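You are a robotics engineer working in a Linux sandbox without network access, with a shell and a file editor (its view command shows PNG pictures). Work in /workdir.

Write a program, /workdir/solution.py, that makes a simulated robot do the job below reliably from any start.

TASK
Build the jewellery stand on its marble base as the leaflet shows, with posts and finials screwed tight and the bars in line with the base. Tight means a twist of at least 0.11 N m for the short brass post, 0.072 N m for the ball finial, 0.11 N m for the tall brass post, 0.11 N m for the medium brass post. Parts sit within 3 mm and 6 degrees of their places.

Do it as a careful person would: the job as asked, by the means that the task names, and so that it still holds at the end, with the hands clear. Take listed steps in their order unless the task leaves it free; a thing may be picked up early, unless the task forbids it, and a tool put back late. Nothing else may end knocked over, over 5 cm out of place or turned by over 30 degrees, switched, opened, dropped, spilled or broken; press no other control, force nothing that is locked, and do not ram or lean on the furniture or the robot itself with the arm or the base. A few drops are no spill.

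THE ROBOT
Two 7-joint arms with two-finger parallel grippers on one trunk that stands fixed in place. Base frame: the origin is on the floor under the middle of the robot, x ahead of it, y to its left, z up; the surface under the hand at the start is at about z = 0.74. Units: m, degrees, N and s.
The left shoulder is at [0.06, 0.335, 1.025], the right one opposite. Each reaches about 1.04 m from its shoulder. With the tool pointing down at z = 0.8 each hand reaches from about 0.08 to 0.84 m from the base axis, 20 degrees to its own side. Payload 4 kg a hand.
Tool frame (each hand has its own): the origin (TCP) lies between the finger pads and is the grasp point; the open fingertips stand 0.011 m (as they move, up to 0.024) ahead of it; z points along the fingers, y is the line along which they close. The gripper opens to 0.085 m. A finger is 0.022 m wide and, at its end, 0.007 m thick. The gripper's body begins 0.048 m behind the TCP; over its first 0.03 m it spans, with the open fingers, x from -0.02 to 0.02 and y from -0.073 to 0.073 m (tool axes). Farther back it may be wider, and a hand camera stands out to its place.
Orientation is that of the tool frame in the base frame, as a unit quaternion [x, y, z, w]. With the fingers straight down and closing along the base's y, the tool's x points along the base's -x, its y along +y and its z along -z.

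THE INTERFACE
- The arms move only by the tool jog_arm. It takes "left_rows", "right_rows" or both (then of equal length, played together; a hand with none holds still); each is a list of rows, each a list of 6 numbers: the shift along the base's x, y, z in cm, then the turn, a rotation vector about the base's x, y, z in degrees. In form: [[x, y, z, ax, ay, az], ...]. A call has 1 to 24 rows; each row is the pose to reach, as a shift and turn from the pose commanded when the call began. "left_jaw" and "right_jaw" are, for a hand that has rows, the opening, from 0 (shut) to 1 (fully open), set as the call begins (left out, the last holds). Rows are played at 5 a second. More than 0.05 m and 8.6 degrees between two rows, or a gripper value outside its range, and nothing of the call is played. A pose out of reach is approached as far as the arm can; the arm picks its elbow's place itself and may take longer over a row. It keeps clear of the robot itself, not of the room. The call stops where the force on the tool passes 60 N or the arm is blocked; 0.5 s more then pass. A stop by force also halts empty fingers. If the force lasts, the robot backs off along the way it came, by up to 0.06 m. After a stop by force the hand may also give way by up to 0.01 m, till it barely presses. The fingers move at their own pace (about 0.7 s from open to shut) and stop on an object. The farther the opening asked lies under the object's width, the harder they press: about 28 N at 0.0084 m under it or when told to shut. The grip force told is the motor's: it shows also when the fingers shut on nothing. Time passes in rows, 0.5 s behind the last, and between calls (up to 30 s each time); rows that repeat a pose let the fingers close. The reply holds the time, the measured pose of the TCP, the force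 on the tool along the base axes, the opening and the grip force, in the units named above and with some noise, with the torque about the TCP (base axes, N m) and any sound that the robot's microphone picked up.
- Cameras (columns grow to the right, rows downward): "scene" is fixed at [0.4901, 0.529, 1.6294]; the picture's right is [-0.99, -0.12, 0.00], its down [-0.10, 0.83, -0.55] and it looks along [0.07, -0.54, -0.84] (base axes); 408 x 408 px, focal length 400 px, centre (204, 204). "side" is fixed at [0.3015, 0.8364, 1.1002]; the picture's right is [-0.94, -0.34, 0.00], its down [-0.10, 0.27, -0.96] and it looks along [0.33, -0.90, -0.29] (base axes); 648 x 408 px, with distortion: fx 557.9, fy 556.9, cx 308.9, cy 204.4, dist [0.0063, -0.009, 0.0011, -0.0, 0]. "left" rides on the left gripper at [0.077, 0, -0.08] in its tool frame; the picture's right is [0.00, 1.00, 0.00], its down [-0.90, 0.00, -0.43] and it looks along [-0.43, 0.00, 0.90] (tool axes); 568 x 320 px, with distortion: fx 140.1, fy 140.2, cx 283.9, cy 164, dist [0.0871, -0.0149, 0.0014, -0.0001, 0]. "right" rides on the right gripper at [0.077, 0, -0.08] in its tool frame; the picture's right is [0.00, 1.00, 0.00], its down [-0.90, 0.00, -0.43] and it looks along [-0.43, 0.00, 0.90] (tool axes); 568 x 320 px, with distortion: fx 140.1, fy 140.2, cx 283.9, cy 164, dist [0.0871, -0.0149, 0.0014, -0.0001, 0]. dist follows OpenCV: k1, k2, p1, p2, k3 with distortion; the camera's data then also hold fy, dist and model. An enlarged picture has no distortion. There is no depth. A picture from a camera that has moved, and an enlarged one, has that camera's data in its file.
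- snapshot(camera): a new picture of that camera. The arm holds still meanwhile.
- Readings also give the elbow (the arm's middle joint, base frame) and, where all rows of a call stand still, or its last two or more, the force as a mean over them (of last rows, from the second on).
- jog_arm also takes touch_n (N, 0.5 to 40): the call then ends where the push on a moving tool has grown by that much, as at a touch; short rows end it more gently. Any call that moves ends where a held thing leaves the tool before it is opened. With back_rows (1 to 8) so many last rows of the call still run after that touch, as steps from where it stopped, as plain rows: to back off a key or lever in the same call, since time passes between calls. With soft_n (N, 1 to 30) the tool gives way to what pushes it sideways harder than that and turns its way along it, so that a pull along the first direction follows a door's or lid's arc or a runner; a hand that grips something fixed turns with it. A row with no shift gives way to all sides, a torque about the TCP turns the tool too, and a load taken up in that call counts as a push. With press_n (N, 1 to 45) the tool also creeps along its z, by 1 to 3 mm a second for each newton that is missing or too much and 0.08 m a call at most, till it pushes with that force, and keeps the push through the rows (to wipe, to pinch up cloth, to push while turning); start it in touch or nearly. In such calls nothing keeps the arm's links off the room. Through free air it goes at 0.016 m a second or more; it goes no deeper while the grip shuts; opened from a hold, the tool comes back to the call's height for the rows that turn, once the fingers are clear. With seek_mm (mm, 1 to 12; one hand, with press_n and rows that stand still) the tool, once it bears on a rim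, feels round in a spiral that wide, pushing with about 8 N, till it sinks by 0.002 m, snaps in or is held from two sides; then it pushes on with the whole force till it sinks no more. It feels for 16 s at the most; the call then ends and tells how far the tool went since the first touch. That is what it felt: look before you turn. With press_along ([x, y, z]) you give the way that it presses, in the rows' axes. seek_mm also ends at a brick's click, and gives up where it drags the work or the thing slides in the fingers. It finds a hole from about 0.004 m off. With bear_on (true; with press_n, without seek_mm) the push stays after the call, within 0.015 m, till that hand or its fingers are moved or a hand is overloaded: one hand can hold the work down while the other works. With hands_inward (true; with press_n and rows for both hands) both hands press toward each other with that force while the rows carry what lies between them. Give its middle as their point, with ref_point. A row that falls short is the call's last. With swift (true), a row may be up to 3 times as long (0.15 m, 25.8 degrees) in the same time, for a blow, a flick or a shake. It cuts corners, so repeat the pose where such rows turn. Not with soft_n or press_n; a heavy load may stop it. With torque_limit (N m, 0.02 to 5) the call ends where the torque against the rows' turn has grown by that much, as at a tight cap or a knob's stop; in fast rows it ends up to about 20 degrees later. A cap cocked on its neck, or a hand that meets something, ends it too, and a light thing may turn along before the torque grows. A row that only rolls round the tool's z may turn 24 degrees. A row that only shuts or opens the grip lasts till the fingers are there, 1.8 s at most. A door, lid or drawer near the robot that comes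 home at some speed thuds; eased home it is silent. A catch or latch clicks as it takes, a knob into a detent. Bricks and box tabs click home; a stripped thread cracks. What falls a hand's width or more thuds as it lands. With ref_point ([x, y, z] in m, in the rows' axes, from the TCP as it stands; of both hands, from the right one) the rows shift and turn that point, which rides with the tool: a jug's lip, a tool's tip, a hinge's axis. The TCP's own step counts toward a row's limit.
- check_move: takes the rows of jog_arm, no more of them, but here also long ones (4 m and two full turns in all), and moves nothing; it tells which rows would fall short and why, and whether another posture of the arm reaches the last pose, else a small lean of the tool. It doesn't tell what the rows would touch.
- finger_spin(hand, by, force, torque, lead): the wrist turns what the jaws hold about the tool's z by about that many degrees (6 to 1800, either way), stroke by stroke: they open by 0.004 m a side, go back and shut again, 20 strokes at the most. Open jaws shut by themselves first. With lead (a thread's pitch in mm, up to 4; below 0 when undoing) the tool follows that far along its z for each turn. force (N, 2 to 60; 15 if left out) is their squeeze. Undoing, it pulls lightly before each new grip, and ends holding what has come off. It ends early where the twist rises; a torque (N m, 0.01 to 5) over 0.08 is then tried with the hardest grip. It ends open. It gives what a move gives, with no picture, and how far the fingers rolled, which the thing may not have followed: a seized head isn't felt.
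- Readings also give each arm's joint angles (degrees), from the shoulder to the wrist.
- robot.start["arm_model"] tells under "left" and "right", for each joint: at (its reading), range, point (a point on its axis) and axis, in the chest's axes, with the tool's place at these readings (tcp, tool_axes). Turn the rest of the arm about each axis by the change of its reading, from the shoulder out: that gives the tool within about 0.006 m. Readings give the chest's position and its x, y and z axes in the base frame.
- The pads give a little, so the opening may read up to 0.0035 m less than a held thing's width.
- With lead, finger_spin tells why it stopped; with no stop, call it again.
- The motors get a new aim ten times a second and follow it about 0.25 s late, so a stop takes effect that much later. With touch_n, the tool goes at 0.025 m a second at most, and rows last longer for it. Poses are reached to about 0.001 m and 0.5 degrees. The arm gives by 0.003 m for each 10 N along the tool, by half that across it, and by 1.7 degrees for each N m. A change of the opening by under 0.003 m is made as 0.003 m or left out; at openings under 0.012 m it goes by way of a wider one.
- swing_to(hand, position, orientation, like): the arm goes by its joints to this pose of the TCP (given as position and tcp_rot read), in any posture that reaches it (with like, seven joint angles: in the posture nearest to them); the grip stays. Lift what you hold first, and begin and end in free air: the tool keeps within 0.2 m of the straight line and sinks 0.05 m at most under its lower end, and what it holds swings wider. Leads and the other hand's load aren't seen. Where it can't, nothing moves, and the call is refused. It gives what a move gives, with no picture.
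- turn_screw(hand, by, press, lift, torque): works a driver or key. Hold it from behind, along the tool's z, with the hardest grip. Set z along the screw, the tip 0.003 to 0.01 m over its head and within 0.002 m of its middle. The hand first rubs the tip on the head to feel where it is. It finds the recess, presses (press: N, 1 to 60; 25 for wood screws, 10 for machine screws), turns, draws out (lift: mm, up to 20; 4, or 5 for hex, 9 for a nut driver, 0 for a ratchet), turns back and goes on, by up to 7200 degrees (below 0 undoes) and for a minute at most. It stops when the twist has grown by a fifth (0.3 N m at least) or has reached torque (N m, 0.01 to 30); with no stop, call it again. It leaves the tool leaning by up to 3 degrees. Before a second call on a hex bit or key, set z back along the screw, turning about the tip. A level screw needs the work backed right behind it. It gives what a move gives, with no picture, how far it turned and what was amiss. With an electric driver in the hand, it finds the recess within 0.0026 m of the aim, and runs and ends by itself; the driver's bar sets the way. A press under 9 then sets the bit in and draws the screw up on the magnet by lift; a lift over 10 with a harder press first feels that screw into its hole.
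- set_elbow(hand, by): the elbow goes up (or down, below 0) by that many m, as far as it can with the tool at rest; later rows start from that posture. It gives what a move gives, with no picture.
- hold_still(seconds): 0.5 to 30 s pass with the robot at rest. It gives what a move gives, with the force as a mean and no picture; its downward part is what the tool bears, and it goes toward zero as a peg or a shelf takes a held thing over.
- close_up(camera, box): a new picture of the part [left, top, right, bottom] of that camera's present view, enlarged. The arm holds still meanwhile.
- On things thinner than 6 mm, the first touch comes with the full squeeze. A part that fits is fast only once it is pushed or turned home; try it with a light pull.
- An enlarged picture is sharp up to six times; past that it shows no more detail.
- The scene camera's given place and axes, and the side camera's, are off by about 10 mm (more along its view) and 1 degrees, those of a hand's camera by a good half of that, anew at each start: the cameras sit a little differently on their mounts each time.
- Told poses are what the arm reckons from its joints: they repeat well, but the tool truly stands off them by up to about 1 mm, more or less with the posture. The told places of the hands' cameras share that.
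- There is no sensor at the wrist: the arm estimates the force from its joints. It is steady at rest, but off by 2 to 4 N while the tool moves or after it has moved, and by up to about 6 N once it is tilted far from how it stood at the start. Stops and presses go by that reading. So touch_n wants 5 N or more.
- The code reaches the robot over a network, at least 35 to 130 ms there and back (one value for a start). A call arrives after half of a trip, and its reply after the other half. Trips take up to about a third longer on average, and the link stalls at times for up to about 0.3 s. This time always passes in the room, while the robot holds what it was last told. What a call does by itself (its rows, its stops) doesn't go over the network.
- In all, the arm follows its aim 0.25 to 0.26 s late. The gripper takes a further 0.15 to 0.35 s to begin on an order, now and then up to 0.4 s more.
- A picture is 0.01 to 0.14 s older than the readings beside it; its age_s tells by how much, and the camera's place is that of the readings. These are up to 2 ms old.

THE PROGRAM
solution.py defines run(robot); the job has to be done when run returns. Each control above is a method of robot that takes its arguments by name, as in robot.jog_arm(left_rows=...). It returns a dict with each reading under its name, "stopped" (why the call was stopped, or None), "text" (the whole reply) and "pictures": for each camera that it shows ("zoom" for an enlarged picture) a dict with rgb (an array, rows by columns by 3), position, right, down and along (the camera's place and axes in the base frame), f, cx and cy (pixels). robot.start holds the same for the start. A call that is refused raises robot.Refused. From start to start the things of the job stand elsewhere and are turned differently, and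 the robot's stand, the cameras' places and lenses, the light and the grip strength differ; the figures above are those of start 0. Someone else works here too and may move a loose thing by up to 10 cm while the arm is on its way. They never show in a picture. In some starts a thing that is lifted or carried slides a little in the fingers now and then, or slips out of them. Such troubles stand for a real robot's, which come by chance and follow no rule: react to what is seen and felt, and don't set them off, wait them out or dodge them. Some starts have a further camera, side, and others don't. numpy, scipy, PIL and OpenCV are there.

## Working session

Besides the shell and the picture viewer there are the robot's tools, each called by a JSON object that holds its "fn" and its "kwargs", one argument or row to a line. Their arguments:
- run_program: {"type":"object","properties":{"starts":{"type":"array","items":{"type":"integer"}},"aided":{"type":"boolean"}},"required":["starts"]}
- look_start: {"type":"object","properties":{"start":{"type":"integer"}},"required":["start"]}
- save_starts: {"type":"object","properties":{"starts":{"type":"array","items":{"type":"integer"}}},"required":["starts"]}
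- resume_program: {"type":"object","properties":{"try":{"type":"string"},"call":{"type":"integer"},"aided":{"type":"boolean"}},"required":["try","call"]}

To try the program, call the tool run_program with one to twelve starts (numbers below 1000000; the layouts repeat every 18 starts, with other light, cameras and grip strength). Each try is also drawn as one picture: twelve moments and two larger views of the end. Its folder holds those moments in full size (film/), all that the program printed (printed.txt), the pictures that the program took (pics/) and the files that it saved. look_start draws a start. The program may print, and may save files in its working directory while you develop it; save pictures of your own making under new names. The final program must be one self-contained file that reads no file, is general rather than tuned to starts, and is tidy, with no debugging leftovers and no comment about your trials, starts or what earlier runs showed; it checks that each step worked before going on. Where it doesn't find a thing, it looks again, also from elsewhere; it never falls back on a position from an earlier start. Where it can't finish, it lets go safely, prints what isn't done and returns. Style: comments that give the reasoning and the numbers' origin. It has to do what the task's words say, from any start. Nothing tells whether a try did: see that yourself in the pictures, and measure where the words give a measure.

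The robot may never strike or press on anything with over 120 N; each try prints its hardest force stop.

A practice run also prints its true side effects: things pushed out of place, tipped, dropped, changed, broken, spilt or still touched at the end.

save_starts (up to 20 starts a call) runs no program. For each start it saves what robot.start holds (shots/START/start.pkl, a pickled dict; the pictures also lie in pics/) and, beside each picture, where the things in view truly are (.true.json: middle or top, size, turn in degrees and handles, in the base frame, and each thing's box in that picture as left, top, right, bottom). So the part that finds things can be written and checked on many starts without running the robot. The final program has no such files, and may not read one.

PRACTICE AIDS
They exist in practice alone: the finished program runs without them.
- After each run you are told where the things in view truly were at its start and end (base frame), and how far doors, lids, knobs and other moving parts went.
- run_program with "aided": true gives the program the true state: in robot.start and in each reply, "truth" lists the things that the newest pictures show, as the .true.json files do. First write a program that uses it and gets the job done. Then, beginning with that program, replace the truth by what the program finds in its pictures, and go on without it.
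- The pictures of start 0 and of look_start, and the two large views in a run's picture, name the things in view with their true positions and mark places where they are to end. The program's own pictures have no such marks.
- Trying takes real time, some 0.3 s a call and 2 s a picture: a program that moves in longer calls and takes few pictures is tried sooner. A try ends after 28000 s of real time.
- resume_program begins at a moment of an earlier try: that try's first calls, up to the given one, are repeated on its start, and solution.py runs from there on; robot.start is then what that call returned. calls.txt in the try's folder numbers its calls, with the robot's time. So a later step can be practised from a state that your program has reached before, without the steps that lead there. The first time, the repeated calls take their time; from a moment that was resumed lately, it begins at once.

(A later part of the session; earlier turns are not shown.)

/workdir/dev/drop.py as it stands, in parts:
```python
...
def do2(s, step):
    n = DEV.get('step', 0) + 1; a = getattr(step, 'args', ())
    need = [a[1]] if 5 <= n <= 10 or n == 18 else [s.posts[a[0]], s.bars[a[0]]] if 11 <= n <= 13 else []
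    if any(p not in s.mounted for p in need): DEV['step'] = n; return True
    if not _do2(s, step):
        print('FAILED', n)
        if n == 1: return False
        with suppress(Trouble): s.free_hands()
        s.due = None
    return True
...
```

```bash
cd /workdir && sed -i "1a j='j'" tmp/e1.py && python tmp/e1.py && sed -i 's/s.due = None/s.due = ()/' dev/drop.py && grep -n "due" src/*.py dev/*.py | head -30; cat src/p4_job.py | sed -n 1,400p
```

```text
src/p4_job.py:167:        self.due = ()  # the part that is being mounted, and its seat
src/p4_job.py:214:        for part in [*self.mounted, *self.due[1:]]:
src/p4_job.py:254:        due, seat = self.due or (None, None)
src/p4_job.py:255:        # What shows at the seat of the part that is due is judged last, as a part standing on that seat.
src/p4_job.py:268:        if due in lost and (again or not self.variety):
src/p4_job.py:270:                due.foot, due.turn = seat.foot, seat.turn
src/p4_job.py:271:                lost.remove(due)
src/p4_job.py:272:        # A part that was seen before and is not due yet may be hidden for now; it is looked at when its turn comes.
src/p4_job.py:273:        if any(not again or part is due or part.foot is None for part in lost):
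src/p4_job.py:526:        self.due = part, self.seat(part, onto, rise)
src/p4_job.py:527:        if taken := self.fetch(*self.due):
src/p4_job.py:541:        self.due = ()
dev/drop.py:34:        s.due = ()
dev/fail.py:1:# fail.py RUN:regex ... : overview crop of the due part at the survey before the n-th matching trouble
dev/k3.py:1:# k3.py seed n [kinds]: a due part is dropped somewhere; the step is done on the kinematic stand-in
dev/wrap.py:70:    say('  ', '; '.join(f"{p.name}{'' if p.upright else ' LYING'} {p.middle.round(3)} {err(p, T)}" for p in s.parts if p not in s.mounted and (not p.upright or s.due and p is s.due[0] or T and true_of(p, T) and length(p.middle - true_of(p, T)['centre']) > .003)))
# ---------------------------------------------------------------------------------------------
# Gripping
# ---------------------------------------------------------------------------------------------

PLAY = 10 * MM  # the fingers open by this much more than a part's width; the parts lie close together
FIRST_TURN = 45  # degrees by which a thread is started before the part is let go


def upright_tilt(axis):
    """The hand's tilt that stands a held part's axis, given in the tool's frame, upright."""
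    return np.degrees(np.arctan2(axis[0], -axis[2]))


def hovering(pose, thing, width):
    """The pose, raised till the fingertips are well above the thing."""
    return raised(pose, max(thing.top + 0.017 - (hand_boxes(width)[0] @ frames(pose)[2]).min() - pose[2], 0.02))


class Grip:
    """A way to hold a part: the hand's tilt, its shift along a bar or along a part that lies, and how deep it bites.

    For a part that lies, also: the hand's yaw against the part's axis (flip), its roll round that
    axis, and whether the part is then to be stood up or only laid elsewhere.
    """

    def __init__(self, part, tilt=0, shift=0, shallow=False, flip=0, roll=0, stand=False):
        def drop(tilt):
            """How far the pad's lowest corner, 11 mm from its middle line, is below the point of contact."""
            return self.bite * np.cos(np.radians(tilt)) + 11 * MM * abs(np.sin(np.radians(tilt)))

        self.part, self.tilt, self.shift, self.flip, self.roll, shape = part, tilt, shift, flip, roll, part.shape
        self.width, self.last_tilt, self.slack, self.stand = shape.width, tilt, 0, stand
        self.bite = 4 * MM if shallow else shape.bite
        if not part.upright:
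            lowest = drop(tilt) + (shape.width / 2 + 12 * MM) * abs(np.sin(np.radians(roll)))
            self.bite -= max(lowest + 1.5 * MM - shape.width / 2, 0) / np.cos(np.radians(tilt))
            needed = upright_tilt(part.turn[:, 2] @ turned("ZY", [self.yaws(part)[0], tilt]) @ DOWN)
            # A squat part rights itself from a few degrees, which spares the hand as much of its tilt.
            spared = np.sign(needed) * np.clip(abs(needed) - 40, 0, 9 * (shape.height < 2.5 * shape.width))
            self.slack = spared if stand else upright_tilt(turned("ZY", [-flip, shape.lying[0]])[:, 2] @ DOWN)
            self.last_tilt = needed - self.slack
        axial = shift * (shape in POSTS.values())
        tips = shape.tips + 6.5 * MM * (shallow and part.upright)  # that clears the rails in a tray
        self.height = max(shape.waist if part.upright else shape.balance + axial, tips + drop(self.last_tilt))
        self.contact = UP * (fingertip(shape.width) - self.bite) + (shift - axial) * turned("y", -tilt)[:, 0]
        if shape in POSTS.values():  # it touches along a line, which runs deeper into a slanting pad
            self.bite += 5.5 * MM * abs(np.tan(np.radians(tilt)))

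    def yaws(self, thing):
        """The yaws that hold the part when it is posed like this thing: a bar across, a round thing any way."""
        if not thing.upright:
            return azimuth(thing.turn[:, 2]) + self.flip + np.array([-360, 0, 360])
        return wrapped(thing.yaw, 180) + np.arange(-90, 451, 180) if thing.shape is BAR else np.arange(-90, 451, 15)

    def picking(self, yaws):
        """The poses that hold the part where it is."""
        poses = holding(self.part.placed(UP * self.height), yaws, self.tilt, self.contact)
        return swung(poses, self.part.turn[:, 2] * np.radians(self.roll), self.contact)

    def placing(self, seat, yaws):
        """The poses that hold the part at a seat."""
        return holding(seat.placed(UP * self.height), yaws, self.last_tilt, self.contact)

    def is_sound(self):
        """Whether the pads lie well over the part's middle line, and the part stays off the palm and the camera."""
        pose, shape = self.picking(self.yaws(self.part))[0], self.part.shape
        palm = box_gap((self.part.cloud - pose[:3]) @ frames(pose), hand_boxes(shape.width)[-5:]).min()
        beside = (self.height - shape.height) * abs(np.sin(np.radians(self.last_tilt)))
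        return self.bite > 2 * MM and beside < 4 * MM and palm > 5 * MM and abs(self.last_tilt) < 85

    def cost(self):
        """What the grip is charged in clearance: 0.2 mm for a degree or a mm of shift, and more for a shallow bite."""
        askew = abs(self.tilt) + abs(self.roll) + abs(wrapped(self.flip, 180))
        slant = max(abs(self.last_tilt) - 55, 0) if self.stand else askew
        return 0.2 * (slant * MM + abs(self.shift)) + 3 * max(5 * MM - self.bite, 0)


class TippingGrip(Grip):
    """A hold on the top 6 mm of a bar that lies on its side, 18 mm high and 14 wide; flip is 90 or -90.

    The bar is set down on an edge, leaning by 45 degrees. From 38 on, it falls onto its underside.
    """

    def __init__(self, part, tilt, shift, flip):
        super().__init__(part, tilt, shift, flip=flip)
        along, across, down = turned("y", -tilt).T
        self.width, self.bite, self.height, self.last_tilt = 14 * MM, 6 * MM, 7 * MM, tilt
        self.contact = UP * fingertip(self.width) + down * (3 + 11 * abs(down[0])) * MM + along * shift
        self.underside = across * np.sign(flip)
        self.edge = self.contact + down * 9 * MM + self.underside * 7 * MM

    def placing(self, seat, yaws):
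        poses = holding(seat.foot, yaws, self.tilt, self.edge + self.underside * 9 * MM)
        return swung(poses, np.cross(UP, frames(poses) @ self.underside) * np.radians(45), self.edge)


def grips_for(part, seat):
    """The grips to consider, best first; the odder ones only serve to get a part out of a cramped place."""
    shape, along, depths = part.shape, np.zeros(1), (False, True)
    if shape is BAR:  # held far out, it would pivot where it meets its post
        along = np.array([0, -10, 10, -20, 20] + [-32, 32, -45, 45] * int(seat.bottom < MARBLE_TOP)) * MM
    elif shape in POSTS.values() and not part.upright:
        along = np.array([0, -2, 2, -4, 4]) / 7 * shape.balance
    elif not part.upright and not seat.upright:
        along = np.array([0, -5, 5]) * MM
    if part.upright:
        most = 30 if seat.bottom > TABLE + MM else 48
        grips = [Grip(part, *way) for way in product(range(-most, most + 1, 6), along, depths[:1 + (shape is BAR)])]
    elif shape is BAR:  # one on its back cannot be leaned far enough
        ways = product(range(-32, 33, 8), along, (90, -90)) if seat.upright and part.turn[2, 2] > -0.7 else ()
        grips = [TippingGrip(part, *way) for way in ways]
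    elif seat.upright:
        grips = [Grip(part, *way, stand=True) for way in product(range(-42, 63, 4), along[::2], [False], (0, 180))]
    elif shape is FINIAL:  # it may be taken askew, but not so far that a pad wedges the rim of its foot
        flips = [*range(-40, 41, 20), *range(140, 221, 20)]
        grips = [Grip(part, *way) for way in product(range(-30, 31, 15), along, depths, flips)]
    else:
        grips = [Grip(part, *way) for way in product(range(-36, 37, 12), along, depths, (0, 180), range(-16, 17, 8))]
    return sorted(filter(Grip.is_sound, grips), key=Grip.cost)


def turning(part, yaws):
    """The poses that hold a mounted part to turn it; a finial is taken higher, so that the fingers clear its bar."""
    return raised(Grip(part).picking(yaws), 4 * MM * (part.shape is FINIAL))


def room_for(hand, poses, room, width):
    """For each pose, the clearance on the way down to it; below zero if the arm cannot keep its attitude there."""
    gaps = np.full(len(poses), -1.0)
    within = np.minimum(hand.reach(poses), hand.reach(raised(poses, SPIGOT + 5 * MM))) > 4 * MM
    if within.any():
        way = [hand.eased(raised(poses[within], lift)) for lift in (0, 0.02, 0.045)]
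        gaps[within] = np.min([room.clearance(level, width) for level in way], 0)
    return gaps


# ---------------------------------------------------------------------------------------------
# The job
# ---------------------------------------------------------------------------------------------

ATTEMPTS = 10  # at each step


def three(name, shape, colour):
    return [Thing(name, shape, colour) for _ in range(3)]


class Job:
    """What is known of the things, and the work on them. Lists of parts run from left to right as they are to end."""

    def __init__(self, robot):
        self.robot, self.hands = robot, [Hand(robot, side) for side in ("left", "right")]
        # The last two arise where a picture leaves a fit nothing to go on.
        self.setbacks = Trouble, robot.Refused, ValueError, cv2.error
        self.collars, self.bars = three("collar", COLLAR, "brass"), three("bar", BAR, "walnut")
        self.posts = [Thing(f"{size} post", shape, "brass") for size, shape in POSTS.items()]
        self.finials = three("finial", FINIAL, "brass")
        self.cones = [Thing(f"{colour} cone", CONE, colour) for colour in CONE_COLOURS]
        self.pot, self.lid = Thing("pot", POT, "pink"), Thing("lid", LID, "pink")
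        self.parts = [*self.collars, *self.posts, *self.bars, *self.finials, *self.cones, self.pot, self.lid]
        self.studs, self.pegs = three("stud", STUD, "brass"), three("peg", PEG, "brass")
        self.ring, self.marble = Thing("ring", RING, "brass"), Thing("marble", MARBLE, "white")
        self.fixtures, self.tray_pins, self.mounted, self.tight, self.calibrated = [], [], [], set(), False
        self.variety = 0  # once a step has failed twice, chance has a say in the choice of views and grips
        self.held = self.origin = None  # the part in a hand, and the pose in which that hand took it
        self.sighted = None  # how that part last seemed to sit in the hand
        self.due = ()  # the part that is being mounted, and its seat

    def things(self, *but):
        """What is known to stand in the room."""
        known = [self.marble, *self.fixtures, *self.tray_pins, *self.studs, *self.pegs, self.ring, *self.parts]
        but = [self.held, *(thing.real for thing in but)]
        return [thing for thing in known if thing.foot is not None and thing not in but]

    def travel(self, hand, goal):
        """Takes a hand to a pose, once the other one has made way."""
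        room = Room(self.things())
        for other in self.hands:
            if other is not hand and not other.parked:
                other.travel(other.parking, room)
        hand.right_shoulder(room)
        hand.travel(goal, room)

    # --- Looking

    def overview(self, again):
        """Views of the table from above the tallest post, in two rows; looking again, from other places too."""
        # The hand's x and tilt, and the x looked at; together they take in what the arms can reach of the table.
        rows = [(0.63, 12, 0.72), (0.5, 20, 0.62)] + [(0.42, 0, 0.46)] * again
        views = []
        for hand in self.hands:
            sides = np.array([0.45, 0.27, 0.09]) + 0.05 * again * np.array([2, 1, -1])
            for index, (x, tilt, aim) in enumerate(rows):
                for y in hand.sign * sides[::-1 if index % 2 else 1]:
                    self.travel(hand, np.array([x, y, 1.0, 180, tilt, 0]))
                    views.append(hand.view([aim, y, TABLE], 1.8))
        return views

    def calibrate(self, hand, overview):
        """Finds how the hand's camera sits, from the overview and from close views of the marble from all round."""
        aim = self.marble.foot + 0.05 * unit((hand.shoulder - self.marble.foot) * [1, 1, 0])
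        views = []
        for twist, height, tilt in zip(range(45, 316, 45), (20, 18, 24, 20, 24, 18, 22), (-15, 0, 0, 20, 0, 0, 0)):
            sight = np.array([-0.3, 0, 1]) * height / 100  # a line of sight that passes the fingers
            self.travel(hand, holding(aim, azimuth(aim - hand.shoulder) + twist, tilt, hand.mount_place + sight))
            views.append(hand.view(aim, 3))
        if not calibrate(hand.camera, views + [view for view in overview if view.camera is hand.camera], self.marble):
            raise Trouble(f"the {hand.side} camera's views of the marble do not agree")
        return views

    def move_marble(self, found):
        """Takes the marble's new place, and moves what it bears along with it."""
        places, turn = np.vstack([STUDS, PEGS, RING_PLACE]), found.turn @ self.marble.turn.T
        for part in [*self.mounted, *self.due[1:]]:
            place = places[length(self.marble.placed(places) - part.foot).argmin()]
            part.foot, part.turn = np.r_[found.placed(place)[:2], part.foot[2]], turn @ part.turn
        self.marble.foot, self.marble.turn = found.foot, found.turn
        for pin, place in zip([*self.studs, *self.pegs, self.ring], places):
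            pin.foot = found.placed(place)

    def settle_marble(self, views, least):
        """Checks the marble's place by the brass on it, and takes over a change of at least this much."""
        built = [*self.studs, *self.pegs, self.ring, *self.mounted]
        pieces = [(hull - self.marble.foot) @ self.marble.turn
                  for thing in built if thing.colour == "brass" for hull in thing.hulls()]
        brass = Thing("brass", Shape(*pieces), "brass", self.marble.foot, self.marble.turn)
        confirmed, shown = fit(brass, views, shifts([4 * MM, 0, 0], [0, 4 * MM, 0]) + turns(0.03 * UP),
                               [thing for thing in built if thing.colour != "brass"], (9, 6, 4, 2, 1))
        if share(confirmed, shown) < CONFIRMED:
            return False
        if length(brass.placed(STUDS) - self.marble.placed(STUDS)).max() > least:
            self.move_marble(brass)
        return True

    def place_marble(self, views):
        """Finds the marble, unless it is where it was: by its outline to 8 mm, and then by its brass."""
        if self.calibrated and self.settle_marble(views, 2.5 * MM):
            return
        found = find_marble(views)
        if not found:
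            raise Trouble("the marble base is not to be seen")
        self.move_marble(found)
        if not self.calibrated:
            close = [view for hand in self.hands[::-1] for view in self.calibrate(hand, views)]
            self.move_marble(find_marble(views) or found)
            views, self.calibrated = close, True
        if not self.settle_marble(views, 0):
            raise Trouble("the marble's pins are not to be seen")

    def place_parts(self, views, again):
        """Finds the loose parts. Of like parts, each is taken to be the one nearest to where it last was."""
        lost = [part for part in self.parts if part not in self.mounted]
        built = [*self.studs, *self.pegs, self.ring, *self.mounted]
        due, seat = self.due or (None, None)
        # What shows at the seat of the part that is due is judged last, as a part standing on that seat.
        seats = [seat] if seat and not again else []
        found = find_parts(views, lost, built + seats, [self.marble, *self.fixtures])
        # The kit lies in order: brass from left to right, and the bars from near to far.
        found.sort(key=lambda thing: thing.foot[0] if thing.shape is BAR else -thing.foot[1])
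        pairs = [(part, thing) for part, thing in product(lost, found) if part.is_like(thing)]
        pairs.sort(key=lambda pair: 1 if pair[0].foot is None else length(pair[0].foot - pair[1].foot))
        for part, thing in pairs:
            if part in lost and thing in found:
                part.foot, part.turn = thing.foot, thing.turn
                lost.remove(part)
                found.remove(thing)
        # If that has led to trouble twice, the seat is first searched from elsewhere for a part that leans there.
        if due in lost and (again or not self.variety):
            if share(*fit(seat.copy(), views, shifts(*2 * MM * np.eye(3)), built)) > CONFIRMED:
                due.foot, due.turn = seat.foot, seat.turn
                lost.remove(due)
        # A part that was seen before and is not due yet may be hidden for now; it is looked at when its turn comes.
        if any(not again or part is due or part.foot is None for part in lost):
            raise Trouble("not to be seen: " + ", ".join(part.name for part in lost))
        if not self.tray_pins:
            self.tray_pins = [Thing("pin", TRAY_PIN, "dark", part.foot) for part in self.posts + self.finials]

    def survey(self):
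        """Finds everything anew; what is missed is looked for again from other places."""
        views = []
        for again in (False, True):
            views += self.overview(again)
            try:
                self.place_marble(views)
                self.fixtures = find_fixtures(views, self.marble)
                return self.place_parts(views, again)
            except Trouble:
                if again:
                    raise

    def close_views(self, hand, thing, near, points):
        """Two views of a thing's points from near a pose, where the arm has the error that it will work with."""
        views = []
        for pose in hand.lookouts(thing, near, Room(self.things()), self.variety):
            self.travel(hand, pose)
            views.append(hand.view(points))
        return views

    def look_at(self, hand, thing, near, *but, loose=False):
        """Refines a thing's place from close by."""
        views = self.close_views(hand, thing, near, thing.cloud)
        seen, confirmed, shown = refine(thing, views, self.things(thing, self.marble, *self.tray_pins, *but), loose)
        if share(confirmed, shown) < CONFIRMED or (confirmed < CONFIRMED / 2 * shown).any():
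            raise Trouble(f"the {thing.name} is not where it was expected")
        # Heights are seen to 2 mm only, so the known one is kept unless it is clearly wrong.
        rise = seen.bottom - thing.bottom
        thing.foot, thing.turn = seen.foot - UP * rise * (abs(rise) < 3 * MM), seen.turn

    def look_at_load(self, hand):
        """The load as it seems to sit in the tool's frame, if it shows clearly.

        Flat pads let it slide and pivot only in their plane.
        """
        seen, (x, y, z) = hand.carried(), hand.axes.T
        view = hand.view(seen.cloud, past_load=False)
        ways = shifts(2 * MM * x, 0.5 * MM * y, 2 * MM * z) + turns(0.05 * y)
        confirmed, shown = fit(seen, [view], ways, self.things(self.marble, *self.tray_pins))
        return hand.as_load(seen) if confirmed[0] > 0.88 * max(shown[0], 80) else None

    def follow_load(self, hand):
        """Takes over a slide in the fingers. One view tells a change to 2 mm, and a place less well."""
        before, now = self.sighted, self.look_at_load(hand)
        if before and now and length(slid := (now.foot - before.foot) * [1, 0, 1]) > 2.5 * MM:
            hand.load = hand.load.at(hand.load.foot + slid, now.turn @ before.turn.T @ hand.load.turn)
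            self.sighted = now

    # --- Handling

    def plan(self, part, seat):
        """The hand, the grip, and the yaws at the part and at its seat that leave the most room, if any will do."""
        rooms = [Room(self.things(part), floor) for floor in np.minimum([part.bottom, seat.bottom], MARBLE_TOP)]
        width, best = part.shape.width + PLAY, (-np.inf,)
        for grip, hand in product(grips_for(part, seat), self.hands):
            cost = grip.cost() + self.variety * CHANCE.uniform(0, 4 * MM)
            cost += 2 * MM * (hand.sign * (part.foot - self.marble.foot)[1] < 0)  # the hand from the other side
            if best[0] >= ROOMY - cost - MM:
                continue
            here, there = grip.yaws(part), grip.yaws(seat)
            picking = room_for(hand, grip.picking(here), rooms[0], width)
            placing = room_for(hand, grip.placing(seat, there), rooms[1], width) if picking.max() > TIGHT else 0 * there
            if part.shape.thread and seat.bottom > MARBLE_TOP:  # it has to be turned there, too
                placing = np.min([np.roll(placing, shift) for shift in range(FIRST_TURN // 15 + 1)], 0)
            gaps = np.minimum(picking[:, None], placing)
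            sweep = np.abs(here[:, None] - there) + np.abs(here[:, None] - hand.pose[3]) / 2
            sweep = sweep + self.variety * CHANCE.uniform(0, 400, sweep.shape)
            # The tighter end counts most; 200 degrees of turning weigh as much as a mm of clearance.
            worth = gaps + 0.1 * (picking[:, None] + placing - 2 * ROOMY) - cost - sweep / 200 * MM
            worth[gaps <= TIGHT] = -np.inf
            pick, place = np.unravel_index(worth.argmax(), worth.shape)
            best = max(best, (worth.max(), hand, grip, here[pick], there[place]), key=lambda plan: plan[0])
        return best[1:]

    def pick_up(self, hand, grip, yaw):
        """Grips a part, checks its width, notes how it sits in the fingers, and lifts it off its pin."""
        part = grip.part
        pose = grip.picking(min(grip.yaws(part), key=lambda each: abs(each - yaw)))
        self.travel(hand, hovering(pose, part, hand.width))
        hand.go(raised(pose, 4 * MM), touch_n=TOUCH)
        hand.go(pose)
        hand.open_to(0)
        if not hand.grips(grip.width):
            raise Trouble(f"the fingers did not meet the {part.name}")
        self.held, self.origin, hand.load = part, pose, hand.as_load(part)
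        # The fingers have drawn the part to their middle.
        hand.load.foot = hand.load.foot - [0, hand.load.placed(UP * grip.height)[1], 0]
        self.sighted = self.look_at_load(hand)
        hand.go(raised(pose, 0.03), 0.015)

    def lower(self, hand, seat, yaw, slack=0):
        """The pose that has the load at a seat."""
        return holding(seat.foot, yaw, upright_tilt(hand.load.turn[:, 2]) - slack, hand.load.foot)

    def let_go(self, hand, place):
        """Leaves the load at a place, and lifts the fingers clear of it."""
        part, self.held, hand.load = self.held, None, None
        part.foot, part.turn = place.foot, place.turn
        hand.open_to(hand.width + PLAY)
        if abs(hand.pose[5]) > 30:  # leaning so far, the hand has a finger under the part
            hand.go(hand.pose - np.r_[0.02 * hand.axes[:, 2], 0, 0, 0], 0.01)
        hand.go(hovering(hand.pose, part, hand.width), 0.02)

    def set_down(self, hand, pose, place):
        """Lowers the load onto a level place, which this pose brings it to."""
        self.travel(hand, raised(pose, 0.03))
        for _ in range(2):
            if hand.pose[2] > pose[2] + 2 * MM:
                hand.move(raised(pose, -3 * MM), touch_n=TOUCH)
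        self.let_go(hand, place)

    def free_spots(self, part, turn):
        """The part, turned so, on the freest few places before the marble, where both hands reach."""
        points = grid(self.marble.foot * [1, 1, 0] + [-0.14, 0, TABLE], (0.02, 0.16), 0.02).reshape(-1, 3)
        spots = [part.resting(turn, point) for point in points]
        low = np.array([spot.cloud[::5] * [1, 1, 0] for spot in spots]) + UP * (TABLE + 5 * MM)
        free = np.min([thing.gap(low).min(1) for thing in self.things(part)], 0).clip(max=0.07)
        order = np.argsort(0.1 * length(points - part.foot) - free)
        return [spots[index] for index in order if free[index] > 0.025][::6]

    def put_away(self, hand):
        """Sets the load on a free spot, as it stood or lay when it was taken; for want of one, where it was."""
```

```bash
cd /workdir && sed -n 400,800p src/p4_job.py
```

```text
        """Sets the load on a free spot, as it stood or lay when it was taken; for want of one, where it was."""
        part, room = self.held, Room(self.things(), TABLE)
        for spot in self.free_spots(part, part.turn):
            pose = self.origin + np.r_[spot.foot - part.foot, 0, 0, 0]
            if room_for(hand, pose[None], room, part.shape.width + PLAY)[0] > TIGHT:
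                return self.set_down(hand, pose, spot)
        return self.set_down(hand, self.origin, part)

    def way_up(self, part):
        """A free spot on which the part can be stood, if there is one."""
        turn = turned("z", 0 if part.upright else 90)  # a hand that tips a bar over can only lean sideways
        return next((spot for spot in self.free_spots(part, turn)[:3] if self.plan(part, spot)), None)

    def stopover(self, part):
        """A free spot for a fresh grip on a part: standing if possible, else lying so that it can be stood up."""
        # A post falls over if it is stood up 7 degrees out of true, so it is first laid where nothing can prop it.
        nearest = min(thing.gap(part.cloud).min() for thing in self.things(part))
        propped = nearest < 6 * MM or part.bottom > TABLE + 2 * MM
        if (part.upright or not (propped and part in self.posts)) and (spot := self.way_up(part)):
            return spot
        for heading in () if part.upright else (90, -90, 135, -135, 45, -45, 0, 180):
            for spot in self.free_spots(part, turned("ZY", [heading, part.shape.lying[0]]))[:2]:
                if self.plan(part, spot) and self.way_up(spot):
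                    return spot
        return None

    def has_moved(self, hand, part, pose):
        """Looks at a loose part from above a pose; true if it is so far off that a plan has to be made anew."""
        before = part.cloud
        self.look_at(hand, part, hovering(pose, part, hand.width), loose=True)
        return length(part.cloud - before).max() > 6 * MM

    def take(self, part, goal, set_down=True):
        """Picks a part up for a goal, unless it has moved; returns the hand and its yaw for the goal."""
        hand, grip, yaw, last_yaw = self.plan(part, goal)
        hand.open_to(part.shape.width + PLAY)
        if self.has_moved(hand, part, grip.picking(yaw)) or not set_down and self.sits(part, goal):
            return None
        self.pick_up(hand, grip, yaw)
        if isinstance(grip, TippingGrip):
            self.set_down(hand, grip.placing(goal, last_yaw), goal)
        elif set_down:
            self.set_down(hand, self.lower(hand, goal, last_yaw, grip.slack), goal)
        return hand, last_yaw

    def make_room(self, part):
        """Takes away the nearest loose neighbour of a part that no hand can take, if a close look bears that out."""
        if self.has_moved(self.hands[int(part.foot[1] < 0)], part, holding(part.middle, 180, 0, 0 * UP)):
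            return
        gaps = {other: other.gap(part.cloud).min() for other in self.parts if other not in (part, *self.mounted)}
        for other in sorted(gaps, key=gaps.get):
            if gaps[other] < 0.06 and (spot := self.way_up(other)):
                self.take(other, spot)
                return
        raise Trouble(f"no hand can take the {part.name} from where it is")

    def fetch(self, part, seat=None):
        """Takes a part up for a seat, by way of free spots if need be, and returns the hand and its yaw for the seat.

        Without a seat, the part is only stood up. One that is on its seat already is left there.
        """
        for _ in range(10):
            if part.upright and (not seat or self.sits(part, seat)):
                return None
            if part.upright and self.plan(part, seat):
                if taken := self.take(part, seat, set_down=False):
                    return taken
            elif spot := self.stopover(part):
                self.take(part, spot)
            else:
                self.make_room(part)
        raise Trouble(f"the {part.name} cannot be got hold of")

    def thread_holds(self, hand, yaw):
        """Starts the load's thread and tries it with a light pull; the marble would lift at 14 N."""
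        hand.jog(hand.rows(self.lower(hand, hand.carried(), yaw - np.linspace(0, FIRST_TURN, 7)[1:])))
        level = hand.pose[2]
        hand.move(raised(hand.pose, 3.5 * MM), touch_n=TOUCH)
        return hand.pose[2] - level < 1.7 * MM

    def seat(self, part, onto, rise):
        """The part as it comes to rest on another thing, which is this far below it once any thread is turned home."""
        return part.at(onto.foot + UP * (rise + part.shape.thread * MM), self.marble.turn)

    def insert(self, hand, onto, rise, yaw):
        """Lowers the load onto a pin or into a ring, by sight and then by feel. Returns whether it belongs there."""
        def short():
            return hand.carried().foot[2] - seat.foot[2]

        part, seat = self.held, self.seat(self.held, onto, rise)
        there = [thing for thing in self.things(self.marble) if length((thing.foot - seat.foot)[:2]) < 0.01]
        entry = max(thing.top for thing in there) - seat.foot[2]
        for attempt in range(4):
            self.look_at(hand, onto, raised(self.lower(hand, seat, yaw), entry + 0.015), *self.posts)
            seat = self.seat(part, onto, rise)
            self.travel(hand, raised(self.lower(hand, seat, yaw), entry + 0.015))
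            self.follow_load(hand)
            pose = self.lower(hand, seat, yaw)
            hand.go(raised(pose, entry + 5 * MM), touch_n=TOUCH)
            for _ in range(2):  # the force reading can mimic a touch
                if not hand.move(raised(pose, -5 * MM), touch_n=TOUCH) or short() < 1.5 * MM:
                    break
            # A part that is halfway down its pin is on it; a thread is known by its hold alone.
            if attempt and short() > (-2.5 * MM if part.shape.thread else entry / 2):
                hand.jog([[0] * 6] * 3, press_n=10, seek_mm=5, press_along=[0, 0, -1])
            too_deep = short() < -2.5 * MM
            if self.thread_holds(hand, yaw) if part.shape.thread else short() < entry / 2:
                return True
            hand.go(raised(hand.pose, entry + 0.015 - short()), 0.02)
            if too_deep and part.shape is FINIAL:
                return False
        raise Trouble(f"the {part.name} does not go onto the {onto.name}")

    def sits(self, part, seat):
        """Whether the part, as last seen, is at its seat.

        A pin leaves 1.5 mm of play, and a part that stands beside it is at least 11 mm off. The pot
        and its lid can lean on a rim, which shows from 4 mm on.
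        """
        off = part.foot - seat.foot
        return part.upright and length(off / (4 if part.shape in (POT, LID) else [7, 7, 4])) < MM

    def mount(self, part, onto, rise=0):
        """Brings a part to its seat. Returns False, with the part put away, if its thread does not take there."""
        if part in self.mounted:
            return True
        self.due = part, self.seat(part, onto, rise)
        if taken := self.fetch(*self.due):
            hand, yaw = taken
            if not self.insert(hand, onto, rise, yaw):
                self.put_away(hand)
                return False
            self.let_go(hand, self.seat(part, onto, rise))
            near = hand.pose
        else:
            hand = self.hands[int(part.foot[1] < 0)]
            near = hovering(holding(part.foot, 180, 0, 0 * UP), part, hand.width)
        self.look_at(hand, part, near)
        if not self.sits(part, self.seat(part, onto, rise)):
            raise Trouble(f"the {part.name} does not sit on the {onto.name}")
        self.mounted.append(part)
        self.due = ()
        return True

    # --- Screwing

    def stroke_for(self, part, level):
        """The hand that can turn a part down to a level by the longest strokes, and the yaws between which it can."""
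        room, yaws, found = Room(self.things(part), MARBLE_TOP), np.arange(-90, 451, 5), []
        poses = raised(turning(part, yaws), level - part.foot[2])
        # A ball can be turned with the hand leaning by 3 degrees, which adds 15 mm of reach; a post cannot.
        gain = 15 * MM * (part.shape is FINIAL)
        for hand in self.hands:
            free = hand.reach(raised(poses, part.shape.thread * MM)) > 3 * MM - gain
            free &= hand.reach(hand.eased(poses)) > 0
            for lift in (0, 0.02, 0.045):
                free[free] = room.clearance(hand.eased(raised(poses, lift))[free], part.shape.width + PLAY) > 6 * MM
            for arc in ndimage.find_objects(ndimage.label(free)[0]):
                first, last = yaws[arc][[-1, 0]]
                found.append((first - last + 30 * (not hand.parked), hand, first, last))
        if not found or max(found, key=lambda arc: arc[0])[0] < 90:
            raise Trouble(f"no hand has room to turn the {part.name}")
        return max(found, key=lambda arc: arc[0])[1:]

    def straddle(self, hand, part, yaw):
        """Sets the open fingers round a mounted part, on its axis."""
        width = part.shape.width + PLAY
        hand.open_to(width)
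        self.look_at(hand, part, hovering(turning(part, yaw), part, width))
        pose = turning(part, yaw)
        self.travel(hand, hovering(pose, part, width))
        hand.go(raised(pose, 4 * MM), touch_n=TOUCH)
        hand.go(pose)
        return pose

    def is_tight(self, hand, torques, **options):
        """Twists what the fingers straddle; true once it resists with one of these torques."""
        start = hand.pose.copy()
        for torque in torques:
            stopped = hand.read(self.robot.finger_spin(hand=hand.side, by=40, lead=1.0, torque=torque, **options))
            hand.go(start)
            if stopped and "torque asked" in stopped:
                return True
        return False

    def screw(self, part, level, torques, **options):
        """Turns a part down its thread in strokes, as far as it is still above a level, and proves it tight."""
        hand, first, last = self.stroke_for(part, level)
        pose = self.straddle(hand, part, first)
        degrees = round(360 * (part.foot[2] - level) / MM)
        for _ in range(6):
            strokes = int(np.ceil(degrees / (first - last)))
            for _ in range(strokes):
                hand.open_to(0)
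                if not hand.grips(part.shape.width):
                    raise Trouble(f"the fingers did not meet the {part.name}")
                sink = np.clip(part.foot[2] - level, 0, degrees / strokes / 360 * MM)
                hand.roll(-degrees / strokes, sink)
                pose, part.foot = raised(pose, -sink), part.foot - UP * sink
                hand.open_to(part.shape.width + PLAY)
                hand.roll(max(first - hand.pose[3] - 8, 1))  # the rest of the way back also centres the hand again
                hand.go(pose)
            if self.is_tight(hand, torques, **options):
                self.tight.add(part)
                return hand.go(hovering(pose, part, hand.width), 0.02)
            degrees = 120  # the pads have slipped
        raise Trouble(f"the {part.name} does not come tight")

    def look_at_bar(self, bar, finial):
        """Finds by how many degrees a mounted bar is out of line with the marble."""
        hand, yaw, _ = self.stroke_for(finial, finial.foot[2])
        near, fits = hovering(turning(finial, yaw), finial, hand.width), []
        views = self.close_views(hand, bar, near, bar.placed(lathe((55, 0), (55, 20))))
        for yaw in range(-80, 90, 16):
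            seen = bar.at(bar.foot, turned("z", self.marble.yaw + yaw))
            counts = fit(seen, views, shifts(*MM * np.eye(3)) + turns(0.2 * UP), self.things(bar, self.marble))
            fits.append((share(*counts), seen.turn))
        best, turn = max(fits, key=lambda each: each[0])
        if best < CONFIRMED:
            raise Trouble("the bar is not to be seen on its post")
        bar.turn = turn
        return wrapped(bar.yaw - self.marble.yaw, 180)

    def align_bar(self, bar):
        """Pinches a bar beside its finial, so that the pads turn it into the marble's line."""
        width, room, found = 0.07, Room(self.things(bar), MARBLE_TOP), []
        aim = bar.at(bar.foot, self.marble.turn)
        for hand, side, tilt in product(self.hands, (-1, 1), (0, -8, 8, -16, 16)):
            grip = Grip(aim, tilt, side * 26 * MM)
            poses = grip.picking(grip.yaws(aim))
            found += [(gap - 3 * MM * hand.parked - 0.2 * MM * abs(tilt), hand, pose)
                      for gap, pose in zip(room_for(hand, poses, room, width), poses) if gap > TIGHT]
        if not found:
            raise Trouble("no hand has room to turn the bar")
        _, hand, pose = max(found, key=lambda way: way[0])
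        hand.open_to(width)
        self.travel(hand, raised(pose, 0.06))
        hand.go(pose, touch_n=TOUCH)
        hand.open_to(BAR.width - 2 * MM)
        hand.open_to(BAR.width + PLAY)
        bar.turn = aim.turn
        hand.go(raised(pose, 0.06), 0.02)

    # --- The leaflet's steps

    def fit_post(self, post, collar):
        self.mount(post, collar, COLLAR.height)
        # 0.11 N m is asked for; on the smooth shaft the pads slip at about 0.15.
        self.screw(post, collar.top, (0.135, 0.118))

    def fit_bar(self, bar, post):
        self.mount(bar, post, post.shape.height - SPIGOT)

    def fit_finial(self, index):
        """The finials look alike; they are tried in the order in which they came."""
        post = self.posts[index]
        end = Thing("post's end", SPIGOT_END, "brass", post.foot + UP * (post.shape.height - SPIGOT_END.height))
        # A finial whose thread does not take on this post is put back, and the next loose one is tried.
        loose = [place for place, finial in enumerate(self.finials) if finial not in self.mounted]
        for _ in self.finials:
            if self.mount(self.finials[index], end):
                return self.secure(index)
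            for place, other in zip(loose, loose[1:]):
                self.finials[place], self.finials[other] = self.finials[other], self.finials[place]
        raise Trouble(f"no finial's thread takes on the {post.name}")

    def secure(self, index):
        """Tightens a finial and lines up its bar, in turn, till both hold.

        The finial's twist turns the post on, and the bar with it. Turning the bar back can loosen
        either thread, so it is followed by a twist on the finial, which passes through both.
        """
        post, bar, finial = self.posts[index], self.bars[index], self.finials[index]
        # 0.072 N m is asked for; on the ball the pads slip at about 0.2. Where the post turns back
        # with its bar, more twist makes it hold.
        for torque in (0.15, 0.15, 0.17, 0.18, 0.19, 0.19):
            if finial not in self.tight:
                self.screw(finial, post.top - SPIGOT_END.height, (torque, 0.15, 0.1), force=60)
            if abs(self.look_at_bar(bar, finial)) < 3:  # half of what the task allows
                return
            self.tight.discard(finial)
            self.align_bar(bar)
        raise Trouble(f"the bar on the {post.name} does not stay in line")

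    def stand_up(self):
        """Parts that lie are stood up first, while no post is in the way of a slanting hand."""
        for part in self.parts:
            self.fetch(part)

    def steps(self):
        """The leaflet's steps in their order, each with its name."""
        sides = ("left", "middle", "right")
        # A lower post goes first, so that the hand's camera can sweep over it.
        rising = np.argsort([post.shape.height for post in self.posts])
        yield "finding the parts and standing them up", self.stand_up
        for side, collar, stud in zip(sides, self.collars, self.studs):
            yield f"the {side} collar", partial(self.mount, collar, stud)
        for index in rising:
            yield f"the {self.posts[index].name}, tight", partial(self.fit_post, self.posts[index], self.collars[index])
        for side, bar, post in zip(sides, self.bars, self.posts):
            yield f"the {side} bar", partial(self.fit_bar, bar, post)
        for index in rising:
            yield f"the {sides[index]} finial, tight and with its bar in line", partial(self.fit_finial, index)
        for cone, peg in zip(self.cones, self.pegs):
            yield f"the {cone.name}", partial(self.mount, cone, peg)
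        yield "the pot", partial(self.mount, self.pot, self.ring)
        yield "the lid", partial(self.mount, self.lid, self.pot, POT.height - LID_PLUG)
        for index in (2, 1, 0):
            yield f"the last check of the {sides[index]} bar", partial(self.secure, index)
        yield "taking the hands away", self.park

    def park(self):
        for hand in self.hands:
            self.travel(hand, hand.parking)

    def free_hands(self):
        """After a trouble: puts a load away, opens the fingers and lifts them."""
        for hand in self.hands:
            if hand.load:
                level = hand.pose[2]
                hand.move(raised(hand.pose, 0.025), touch_n=10)
                if hand.pose[2] > level + 5 * MM:  # else a thread has taken it
                    with suppress(Trouble):
                        self.put_away(hand)
            if hand.load:  # it is left on whatever is under it
                hand.move(raised(hand.pose, TABLE - hand.carried().bottom), touch_n=TOUCH)
                self.let_go(hand, hand.carried())
            elif not hand.parked:
                if hand.width < 0.08:
                    hand.open_to(hand.width + PLAY)
                hand.move(raised(hand.pose, 0.04), 0.02)
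        self.held = None

    def do(self, step):
        """Does a step; after a trouble it frees the hands, finds everything anew and tries again."""
        for attempt in range(ATTEMPTS):
            self.variety = int(attempt > 1)
            try:
                if attempt:
                    self.free_hands()
                if attempt or not self.calibrated:
                    self.survey()
                step()
                return True
            except self.setbacks as trouble:
                print(f"Trouble: {trouble}.")
        return False


def run(robot):
    job = Job(robot)
    steps = list(job.steps())
    while steps and job.do(steps[0][1]):
        steps.pop(0)
    if not steps:
        print("The stand is built.")
        return
    print("Not done: " + "; ".join(name for name, _ in steps) + ".")
    for leave in (job.free_hands, job.park):
        with suppress(*job.setbacks):
            leave()
```

```bash
cd /workdir && awk 'length>120{print FILENAME": "FNR}' src/*.py; grep -n "turn_bar" dev/*.py src/*.py; cat dev/k1.py | head -80; cat dev/wrap.py
```

```text
# kinematic stand-in: tests planning on all layouts
import sys,glob,pickle,time,json
for f in sorted(glob.glob('src/p*.py')): exec(compile(open(f).read(),f,'exec'))
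np.set_printoptions(precision=3,suppress=True,linewidth=200)
class Fake:
    class Refused(Exception): pass
    def __init__(s,n):
        s.start=pickle.load(open(f'shots/{n}/start.pkl','rb')); s.start['left_joint angles'][1]=10; s.r={k:v for k,v in s.start.items() if k!='pictures'}; s.t=0; s.calls=0; s.pics=0; s.clamp=None
    def jog_arm(s,**k):
        h=s.job.hands[0 if 'left_rows' in k else 1]; sd=h.side; rows=np.array(k[sd+'_rows']); assert len(rows)<=24
        row=rows[-1]; p=h.pose[:3]+row[:3]/100; R=Rotation.from_rotvec(row[3:],degrees=True).as_matrix()@h.axes; s.r['stopped']=None
        s.t+=len(rows)*.2+.65; s.calls+=1
        if 'touch_n' in k:
            s.t+=max(0,length(row[:3])/2.5-len(rows)*.2)
            if h.load and row[2]<0 and s.clamp is not None:
                z=(p+R@h.load.foot)[2]
                if z<s.clamp: p[2]+=s.clamp-z; s.r['stopped']='touch'
            if h.load and 0<row[2]<.5: p=h.pose[:3]; s.r['stopped']='touch'
        yaw=h.pose[3]+ (row[5] if abs(row[5])>170 else wrapped(Rotation.from_matrix(R@DOWN).as_euler('ZYX',degrees=True)[0]-h.pose[3]))
        s.r[sd+'_position']=p; s.r[sd+'_tcp_rot']=Rotation.from_matrix(R).as_quat(); s.r[sd+'_joint angles']=[10]*6+[h.sign*(azimuth(p-h.shoulder)+180-yaw)]
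        if sd+'_jaw' in k:
            w=k[sd+'_jaw']*.085; s.t+=.8
            if w==0: c=p+R[:,2]*.012; q=min(s.job.parts,key=lambda t:t.gap(c)); w=.014 if q.shape is BAR and not q.upright else q.shape.width
            s.r[sd+'_grip_width']=w
        return s.r
    def finger_spin(s,**k): s.t+=11; return {**s.r,'stopped':'torque asked'}
    def close_up(s,camera,box):
        s.pics+=1; assert 0<=box[0]<box[2]<=568 and 0<=box[1]<box[3]<=320,box
        return dict(pictures=dict(zoom=s.start['pictures'][camera]))
def layout(job,n):
    T={}
    for f in glob.glob(f'shots/{n}/pics/*.true.json'):
        for t in json.load(open(f))['things']: T[tuple(t['centre'])]=t
    T=list(T.values()); get=lambda w:[t for t in T if w in t['name']]
    bars=sorted(get('walnut'),key=lambda t:t['centre'][0]); d=np.round((np.median([b['centre'] for b in bars],0)-[.555,-.27,.761])/.05)*.05
    job.move_marble(Thing('m',MARBLE,'white',np.array([.573,.01,.76])+d)); job.calibrated=True
    def put(p,t): p.foot=np.array([*t['centre'][:2],t['foot_top_z'][0]])
    C=sorted(get('collar'),key=lambda t:-t['centre'][1]); c=np.array([t['centre'] for t in C]); ty=azimuth(c[0]-c[-1])-90; R=turned('z',ty); mid=c.mean(0)*[1,1,0]+[0,0,.745]
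    for i in range(3): job.collars[i].foot=mid+R@[0,.06-.06*i,0]; job.finials[i].foot=mid+R@[.08,.06-.06*i,0]
    for p in job.posts: put(p,get(p.name.split()[0])[0])
    for p,t in zip(job.bars,bars): put(p,t); p.turn=turned('z',t['yaw']+90)
    for p,t in zip(job.cones,sorted(get('cone'),key=lambda t:t['centre'][1])):
        put(p,t)
        if abs(t['tilt'])>30: p.turn=turned('ZY',[float(sys.argv[2]) if len(sys.argv)>2 else {2:100,7:135}[n],104.4]); p.foot=np.array(t['centre'])-p.turn@CONE.middle; p.foot[2]+=TABLE-p.bottom
    put(job.lid,get('lid')[0]); put(job.pot,[t for t in get('pot') if 'lid' not in t['name']][0])
    job.fixtures=[Thing('tray',TRAYS['blue'],'blue',mid*[1,1,0]+R@[.08,0,.74],R),Thing('tray',TRAYS['dark'],'dark',np.array([.62,-.27,.74])+d),Thing('leaflet',LEAFLET,'white',np.array([(.785 if n in (2,7) else .765)+d[0],.01+d[1],.74]))]
    return [p.name for p in job.parts if p.foot is None],d
def fit(thing,views,*a,**k): return np.array([90]*len(views)),np.array([90]*len(views))
def calibrate(*a): return True
def knobs_shown(*a): return 1
_ins=Job.insert
def ins(s,hand,onto,rise,yaw):
    s.robot.clamp=onto.foot[2]+rise+s.held.shape.thread*MM; r=_ins(s,hand,onto,rise,yaw); s.robot.clamp=None; return r
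Job.insert=ins
_pu=Job.pick_up
def pu(s,h,g,y):
    _pu(s,h,g,y); OUT.append(f"{g.part.name[:3]}:{h.side[0]}{g.tilt}"+(f"s{g.shift*1000:.0f}" if g.shift else '')+(f"r{g.roll}" if g.roll else '')+(f">{g.last_tilt:.0f}" if g.last_tilt!=g.tilt else ''))
Job.pick_up=pu
_sf=Job.stroke_for
def sf(s,p,q): r=_sf(s,p,q); w=f"[{r[0].side[0]}{r[1]-r[2]}]"; OUT[-1]==w or OUT.append(w); return r
Job.stroke_for=sf
_lb=Job.look_at_bar
def lb(s,b,f):
    _lb(s,b,f); k=0 if getattr(b,'q',0) else -18; b.turn=turned('z',k); b.q=1; return k
Job.look_at_bar=lb
for n in eval(sys.argv[1]):
    OUT=[]; rob=Fake(n); job=rob.job=Job(rob); t=time.time()
    try:
        job.overview(False); print(n,layout(job,n))
        for h in job.hands[::-1]: job.calibrate(h,[])
        for name,step in job.steps():
            step()
        job.park()
    except Trouble as e: print('TROUBLE',name,e)
    print('  ',' '.join(OUT)); print('   sim',round(rob.t),'calls',rob.calls,'pics',rob.pics,'cpu',round(time.time()-t),flush=True)


# ================= development wrapper =================
import pickle, time, traceback, os
np.set_printoptions(precision=4, suppress=True, linewidth=220)
DEV = dict(calls=[], fits=[], n=0, t=0, truth={}, zoom=0, job=None)
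LOG = open('log.txt', 'w'); _print = print
def say(*a): _print(f"[{DEV['n']:4d} {DEV['t']:6.1f}]", *a, flush=True, file=LOG)
def print(*a): say('PRINT', *a); _print(f"[{DEV['t']:.0f}]", ' '.join(map(str, a))[:150])
class Spy:
    def __init__(s, robot): s.robot, s.start, s.Refused = robot, robot.start, robot.Refused
    def __getattr__(s, name):
        def call(**k):
            try: r = getattr(s.robot, name)(**k)
            except s.Refused as e: say('REFUSED', name, k, e); raise
            DEV['n'] += 1; DEV['t'] = r.get('t', DEV['t'])
            if name == 'close_up':
                DEV['zoom'] += 1; r['pictures']['zoom']['index'] = DEV['zoom']; DEV['truth'] = r.get('truth') or []
            else:
                extra = [l for l in r['text'].split('\n') if not l.startswith(('left_', 'right_', 'chest', 't:', 'left joints', 'right joints'))]
                extra = ' | '.join(l for l in extra if l.strip())
                extra = extra.split('; the commanded')[0].replace('the force on the tool changed by as much as was asked', 'TOUCH')
                if extra and ('touch' not in extra or 'sound' in extra or DEV.get('loud')): say('   ', extra[:160], *[(r[h + '_position'], r[h + '_force']) for h in ('left', 'right') if h + '_rows' in k])
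            DEV['calls'].append((name, k, {a: b for a, b in r.items() if a not in ('pictures', 'text')}, DEV['job'] and [h.load and pack(h.load) for h in DEV['job'].hands]))
            return r
        return call
_vinit = View.__init__
def vinit(s, camera, picture, blinds=()):
    _vinit(s, camera, picture, blinds); s.meta = {a: b for a, b in picture.items() if a != 'rgb'}; s.truth = DEV['truth']
    DEV.setdefault('views', {})[picture['index']] = dict(meta=s.meta, blinds=blinds, camera=camera, truth=s.truth, png=cv2.imencode('.png', s.rgb)[1])
View.__init__ = vinit
def pack(t): return (t.name, next((k for k, v in {**globals(), **POSTS, **TRAYS}.items() if v is t.shape), None), t.colour, t.foot, t.turn)
def true_of(thing, truth):
    key = {'collar': 'collar', 'bar': 'bar', 'finial': 'finial'}.get(thing.name, thing.name.split()[0] if 'post' in thing.name else thing.name.split()[-1])
    c = [t for t in truth if key in t['name'] and (key != 'pot' or 'lid' not in t['name'])]
    return min(c, key=lambda t: length(t['centre'] - thing.middle)) if c else None
def err(thing, truth):
    t = true_of(thing, truth)
    return '' if not t else f"err {((thing.middle - t['centre']) * 1000).round(1)}" + (f" tilt {t['tilt']}" if t['tilt'] else '') + (f" yaw {t['yaw']}" if thing.shape is BAR else '')
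_fit = fit
def fit(thing, views, freedom, others=(), reaches=(5, 3, 1.5, 1)):
    before = thing.copy(); r = _fit(thing, views, freedom, others, reaches)
    who = traceback.extract_stack(limit=2)[0].name
    if who in ('look_at_load', 'look_at_bar', 'settle_marble'):
        DEV['fits'].append(dict(who=who, n=DEV['n'], before=pack(before), after=pack(thing), views=[v.meta['index'] for v in views], freedom=freedom, others=[pack(o) for o in others], r=r))
        if who != 'look_at_bar':
            say(f"  {who[5:]} {thing.name} z{views[-1].meta['index']}", (r[0] / np.maximum(r[1], 1)).round(2), r[1], 'moved', ((thing.middle - before.middle) * 1000).round(1), err(thing, views[-1].truth))
    return r
_refine = refine
def refine(thing, views, others, loose):
    r = _refine(thing, views, others, loose); a = r[0]
    DEV['fits'].append(dict(who='look_at', n=DEV['n'], before=pack(thing), after=pack(a), views=[v.meta['index'] for v in views], loose=loose, others=[pack(o) for o in others], r=r[1:]))
    say(f"  at {a.name}{'' if a.upright else f' LYING {azimuth(a.turn[:, 2]):.0f} pitch {np.degrees(np.arcsin(a.turn[2, 2])):.1f}'} z{views[-1].meta['index']}", (r[1] / np.maximum(r[2], 1)).round(2), r[2], 'moved', ((a.middle - thing.middle) * 1000).round(1), err(a, views[-1].truth))
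    return r
def traced(cls, name, after):
    f = getattr(cls, name)
    def g(s, *a, **k):
        r = f(s, *a, **k); after(s, r, *a); return r
    setattr(cls, name, g)
traced(Job, 'pick_up', lambda s, r, h, g, yaw: say('FETCHED', g.part.name, h.side, 'tilt', g.tilt, '>', round(g.last_tilt), 'shift', round(g.shift * 1000), 'roll', g.roll, 'bite', round(g.bite * 1000, 1), 'yaw', round(h.pose[3]), 'w', h.width))
traced(Job, 'set_down', lambda s, r, h, pose, place: say('SET DOWN', place.name, place.foot.round(3), 'upright' if place.upright else 'lying'))
traced(Job, 'insert', lambda s, r, hand, onto, rise, yaw: say('INSERTED', r, ((hand.carried().foot - s.seat(s.held, onto, rise).foot) * 1000).round(1)))
traced(Job, 'thread_holds', lambda s, r, *a: say('  holds', r))
traced(Job, 'is_tight', lambda s, r, *a: say('  tight', r))
traced(Job, 'stroke_for', lambda s, r, *a: say('  stroke', r[0].side, r[1:]))
traced(Job, 'look_at_bar', lambda s, r, bar, finial: say('  skew', round(r, 1), err(bar, DEV['truth'])))
def surveyed(s, r):
    T = [t for v in list(DEV['views'].values())[-30:] for t in v['truth']][::-1]
    say('SURVEY', s.marble.foot[:2], round(s.marble.yaw, 1), [(t.name, t.foot[:2].round(3).tolist(), round(t.yaw)) for t in s.fixtures])
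    say('  ', '; '.join(f"{p.name}{'' if p.upright else ' LYING'} {p.middle.round(3)} {err(p, T)}" for p in s.parts if p not in s.mounted and (not p.upright or s.due and p is s.due[0] or T and true_of(p, T) and length(p.middle - true_of(p, T)['centre']) > .003)))
traced(Job, 'survey', surveyed)
def state(job):
    return dict(things=[(t.foot, t.turn) for t in (job.marble, *job.studs, *job.pegs, job.ring, *job.parts)], fixtures=[pack(t) for t in job.fixtures],
                mounted=[job.parts.index(p) for p in job.mounted], tight=[job.parts.index(p) for p in job.tight], finials=[job.parts.index(p) for p in job.finials],
                cams=[(h.camera.offset, h.camera.white) for h in job.hands], lens=[{**h.lens, 'rgb': None} for h in job.hands], mounts=[(h.mount_place, h.mount_axes) for h in job.hands], step=DEV.get('step', 0), n=DEV['n'])
_do = Job.do
def do(s, step):
    DEV['step'] = DEV.get('step', 0) + 1; DEV['job'] = s
    if DEV['step'] < DEV.get('skip', 0):
        if not s.calibrated: s.survey()
        return True
    if DEV['step'] > DEV.get('until', 99): return False
    s.robot.hold_still(seconds=0.5); DEV.setdefault('states', {})[DEV['step']] = state(s)
    say('STEP', DEV['step'], list(s.steps())[DEV['step'] - 1][0]); return _do(s, step)
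Job.do = do
_run = run
def run(robot):
    spy = Spy(robot); t0 = time.process_time()
    if 'RESUME' in globals():
        S = pickle.loads(__import__('base64').b64decode(RESUME)); DEV['skip'] = S['step']
        spy.start = {**robot.start, 'pictures': {side: {**l, 'rgb': np.zeros((320, 568, 3), np.uint8)} for side, l in zip(('left', 'right'), S['lens'])}}
        _survey = Job.survey
        def restore(job):
            Job.survey = _survey; job.calibrated = True
            for t, (foot, turn) in zip((job.marble, *job.studs, *job.pegs, job.ring, *job.parts), S['things']): t.foot, t.turn = foot, turn
            job.fixtures = [Thing(n, {**globals(), **TRAYS}[k], c, f, R) for n, k, c, f, R in S['fixtures']]
            job.tight |= {job.parts[i] for i in S.get('tight', [])}
            job.mounted += [job.parts[i] for i in S['mounted']]; job.finials[:] = [job.parts[i] for i in S['finials']]
            for h, (o, w), m in zip(job.hands, S['cams'], S['mounts']): h.camera.offset, h.camera.white = o, w; h.mount_place, h.mount_axes = m
        Job.survey = restore
    try: _run(spy)
    except Exception: print(traceback.format_exc()[-150:]); say(traceback.format_exc())
    finally:
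        views = {i: {**v, 'camera': None, 'offset': v['camera'].offset, 'white': v['camera'].white} for i, v in DEV.get('views', {}).items()}
        pickle.dump(dict(calls=DEV['calls'], fits=DEV['fits'], views=views, states=DEV.get('states')), open('log.pkl', 'wb'))
        say('cpu', round(time.process_time() - t0), 'rss', __import__('resource').getrusage(0).ru_maxrss >> 10)
```

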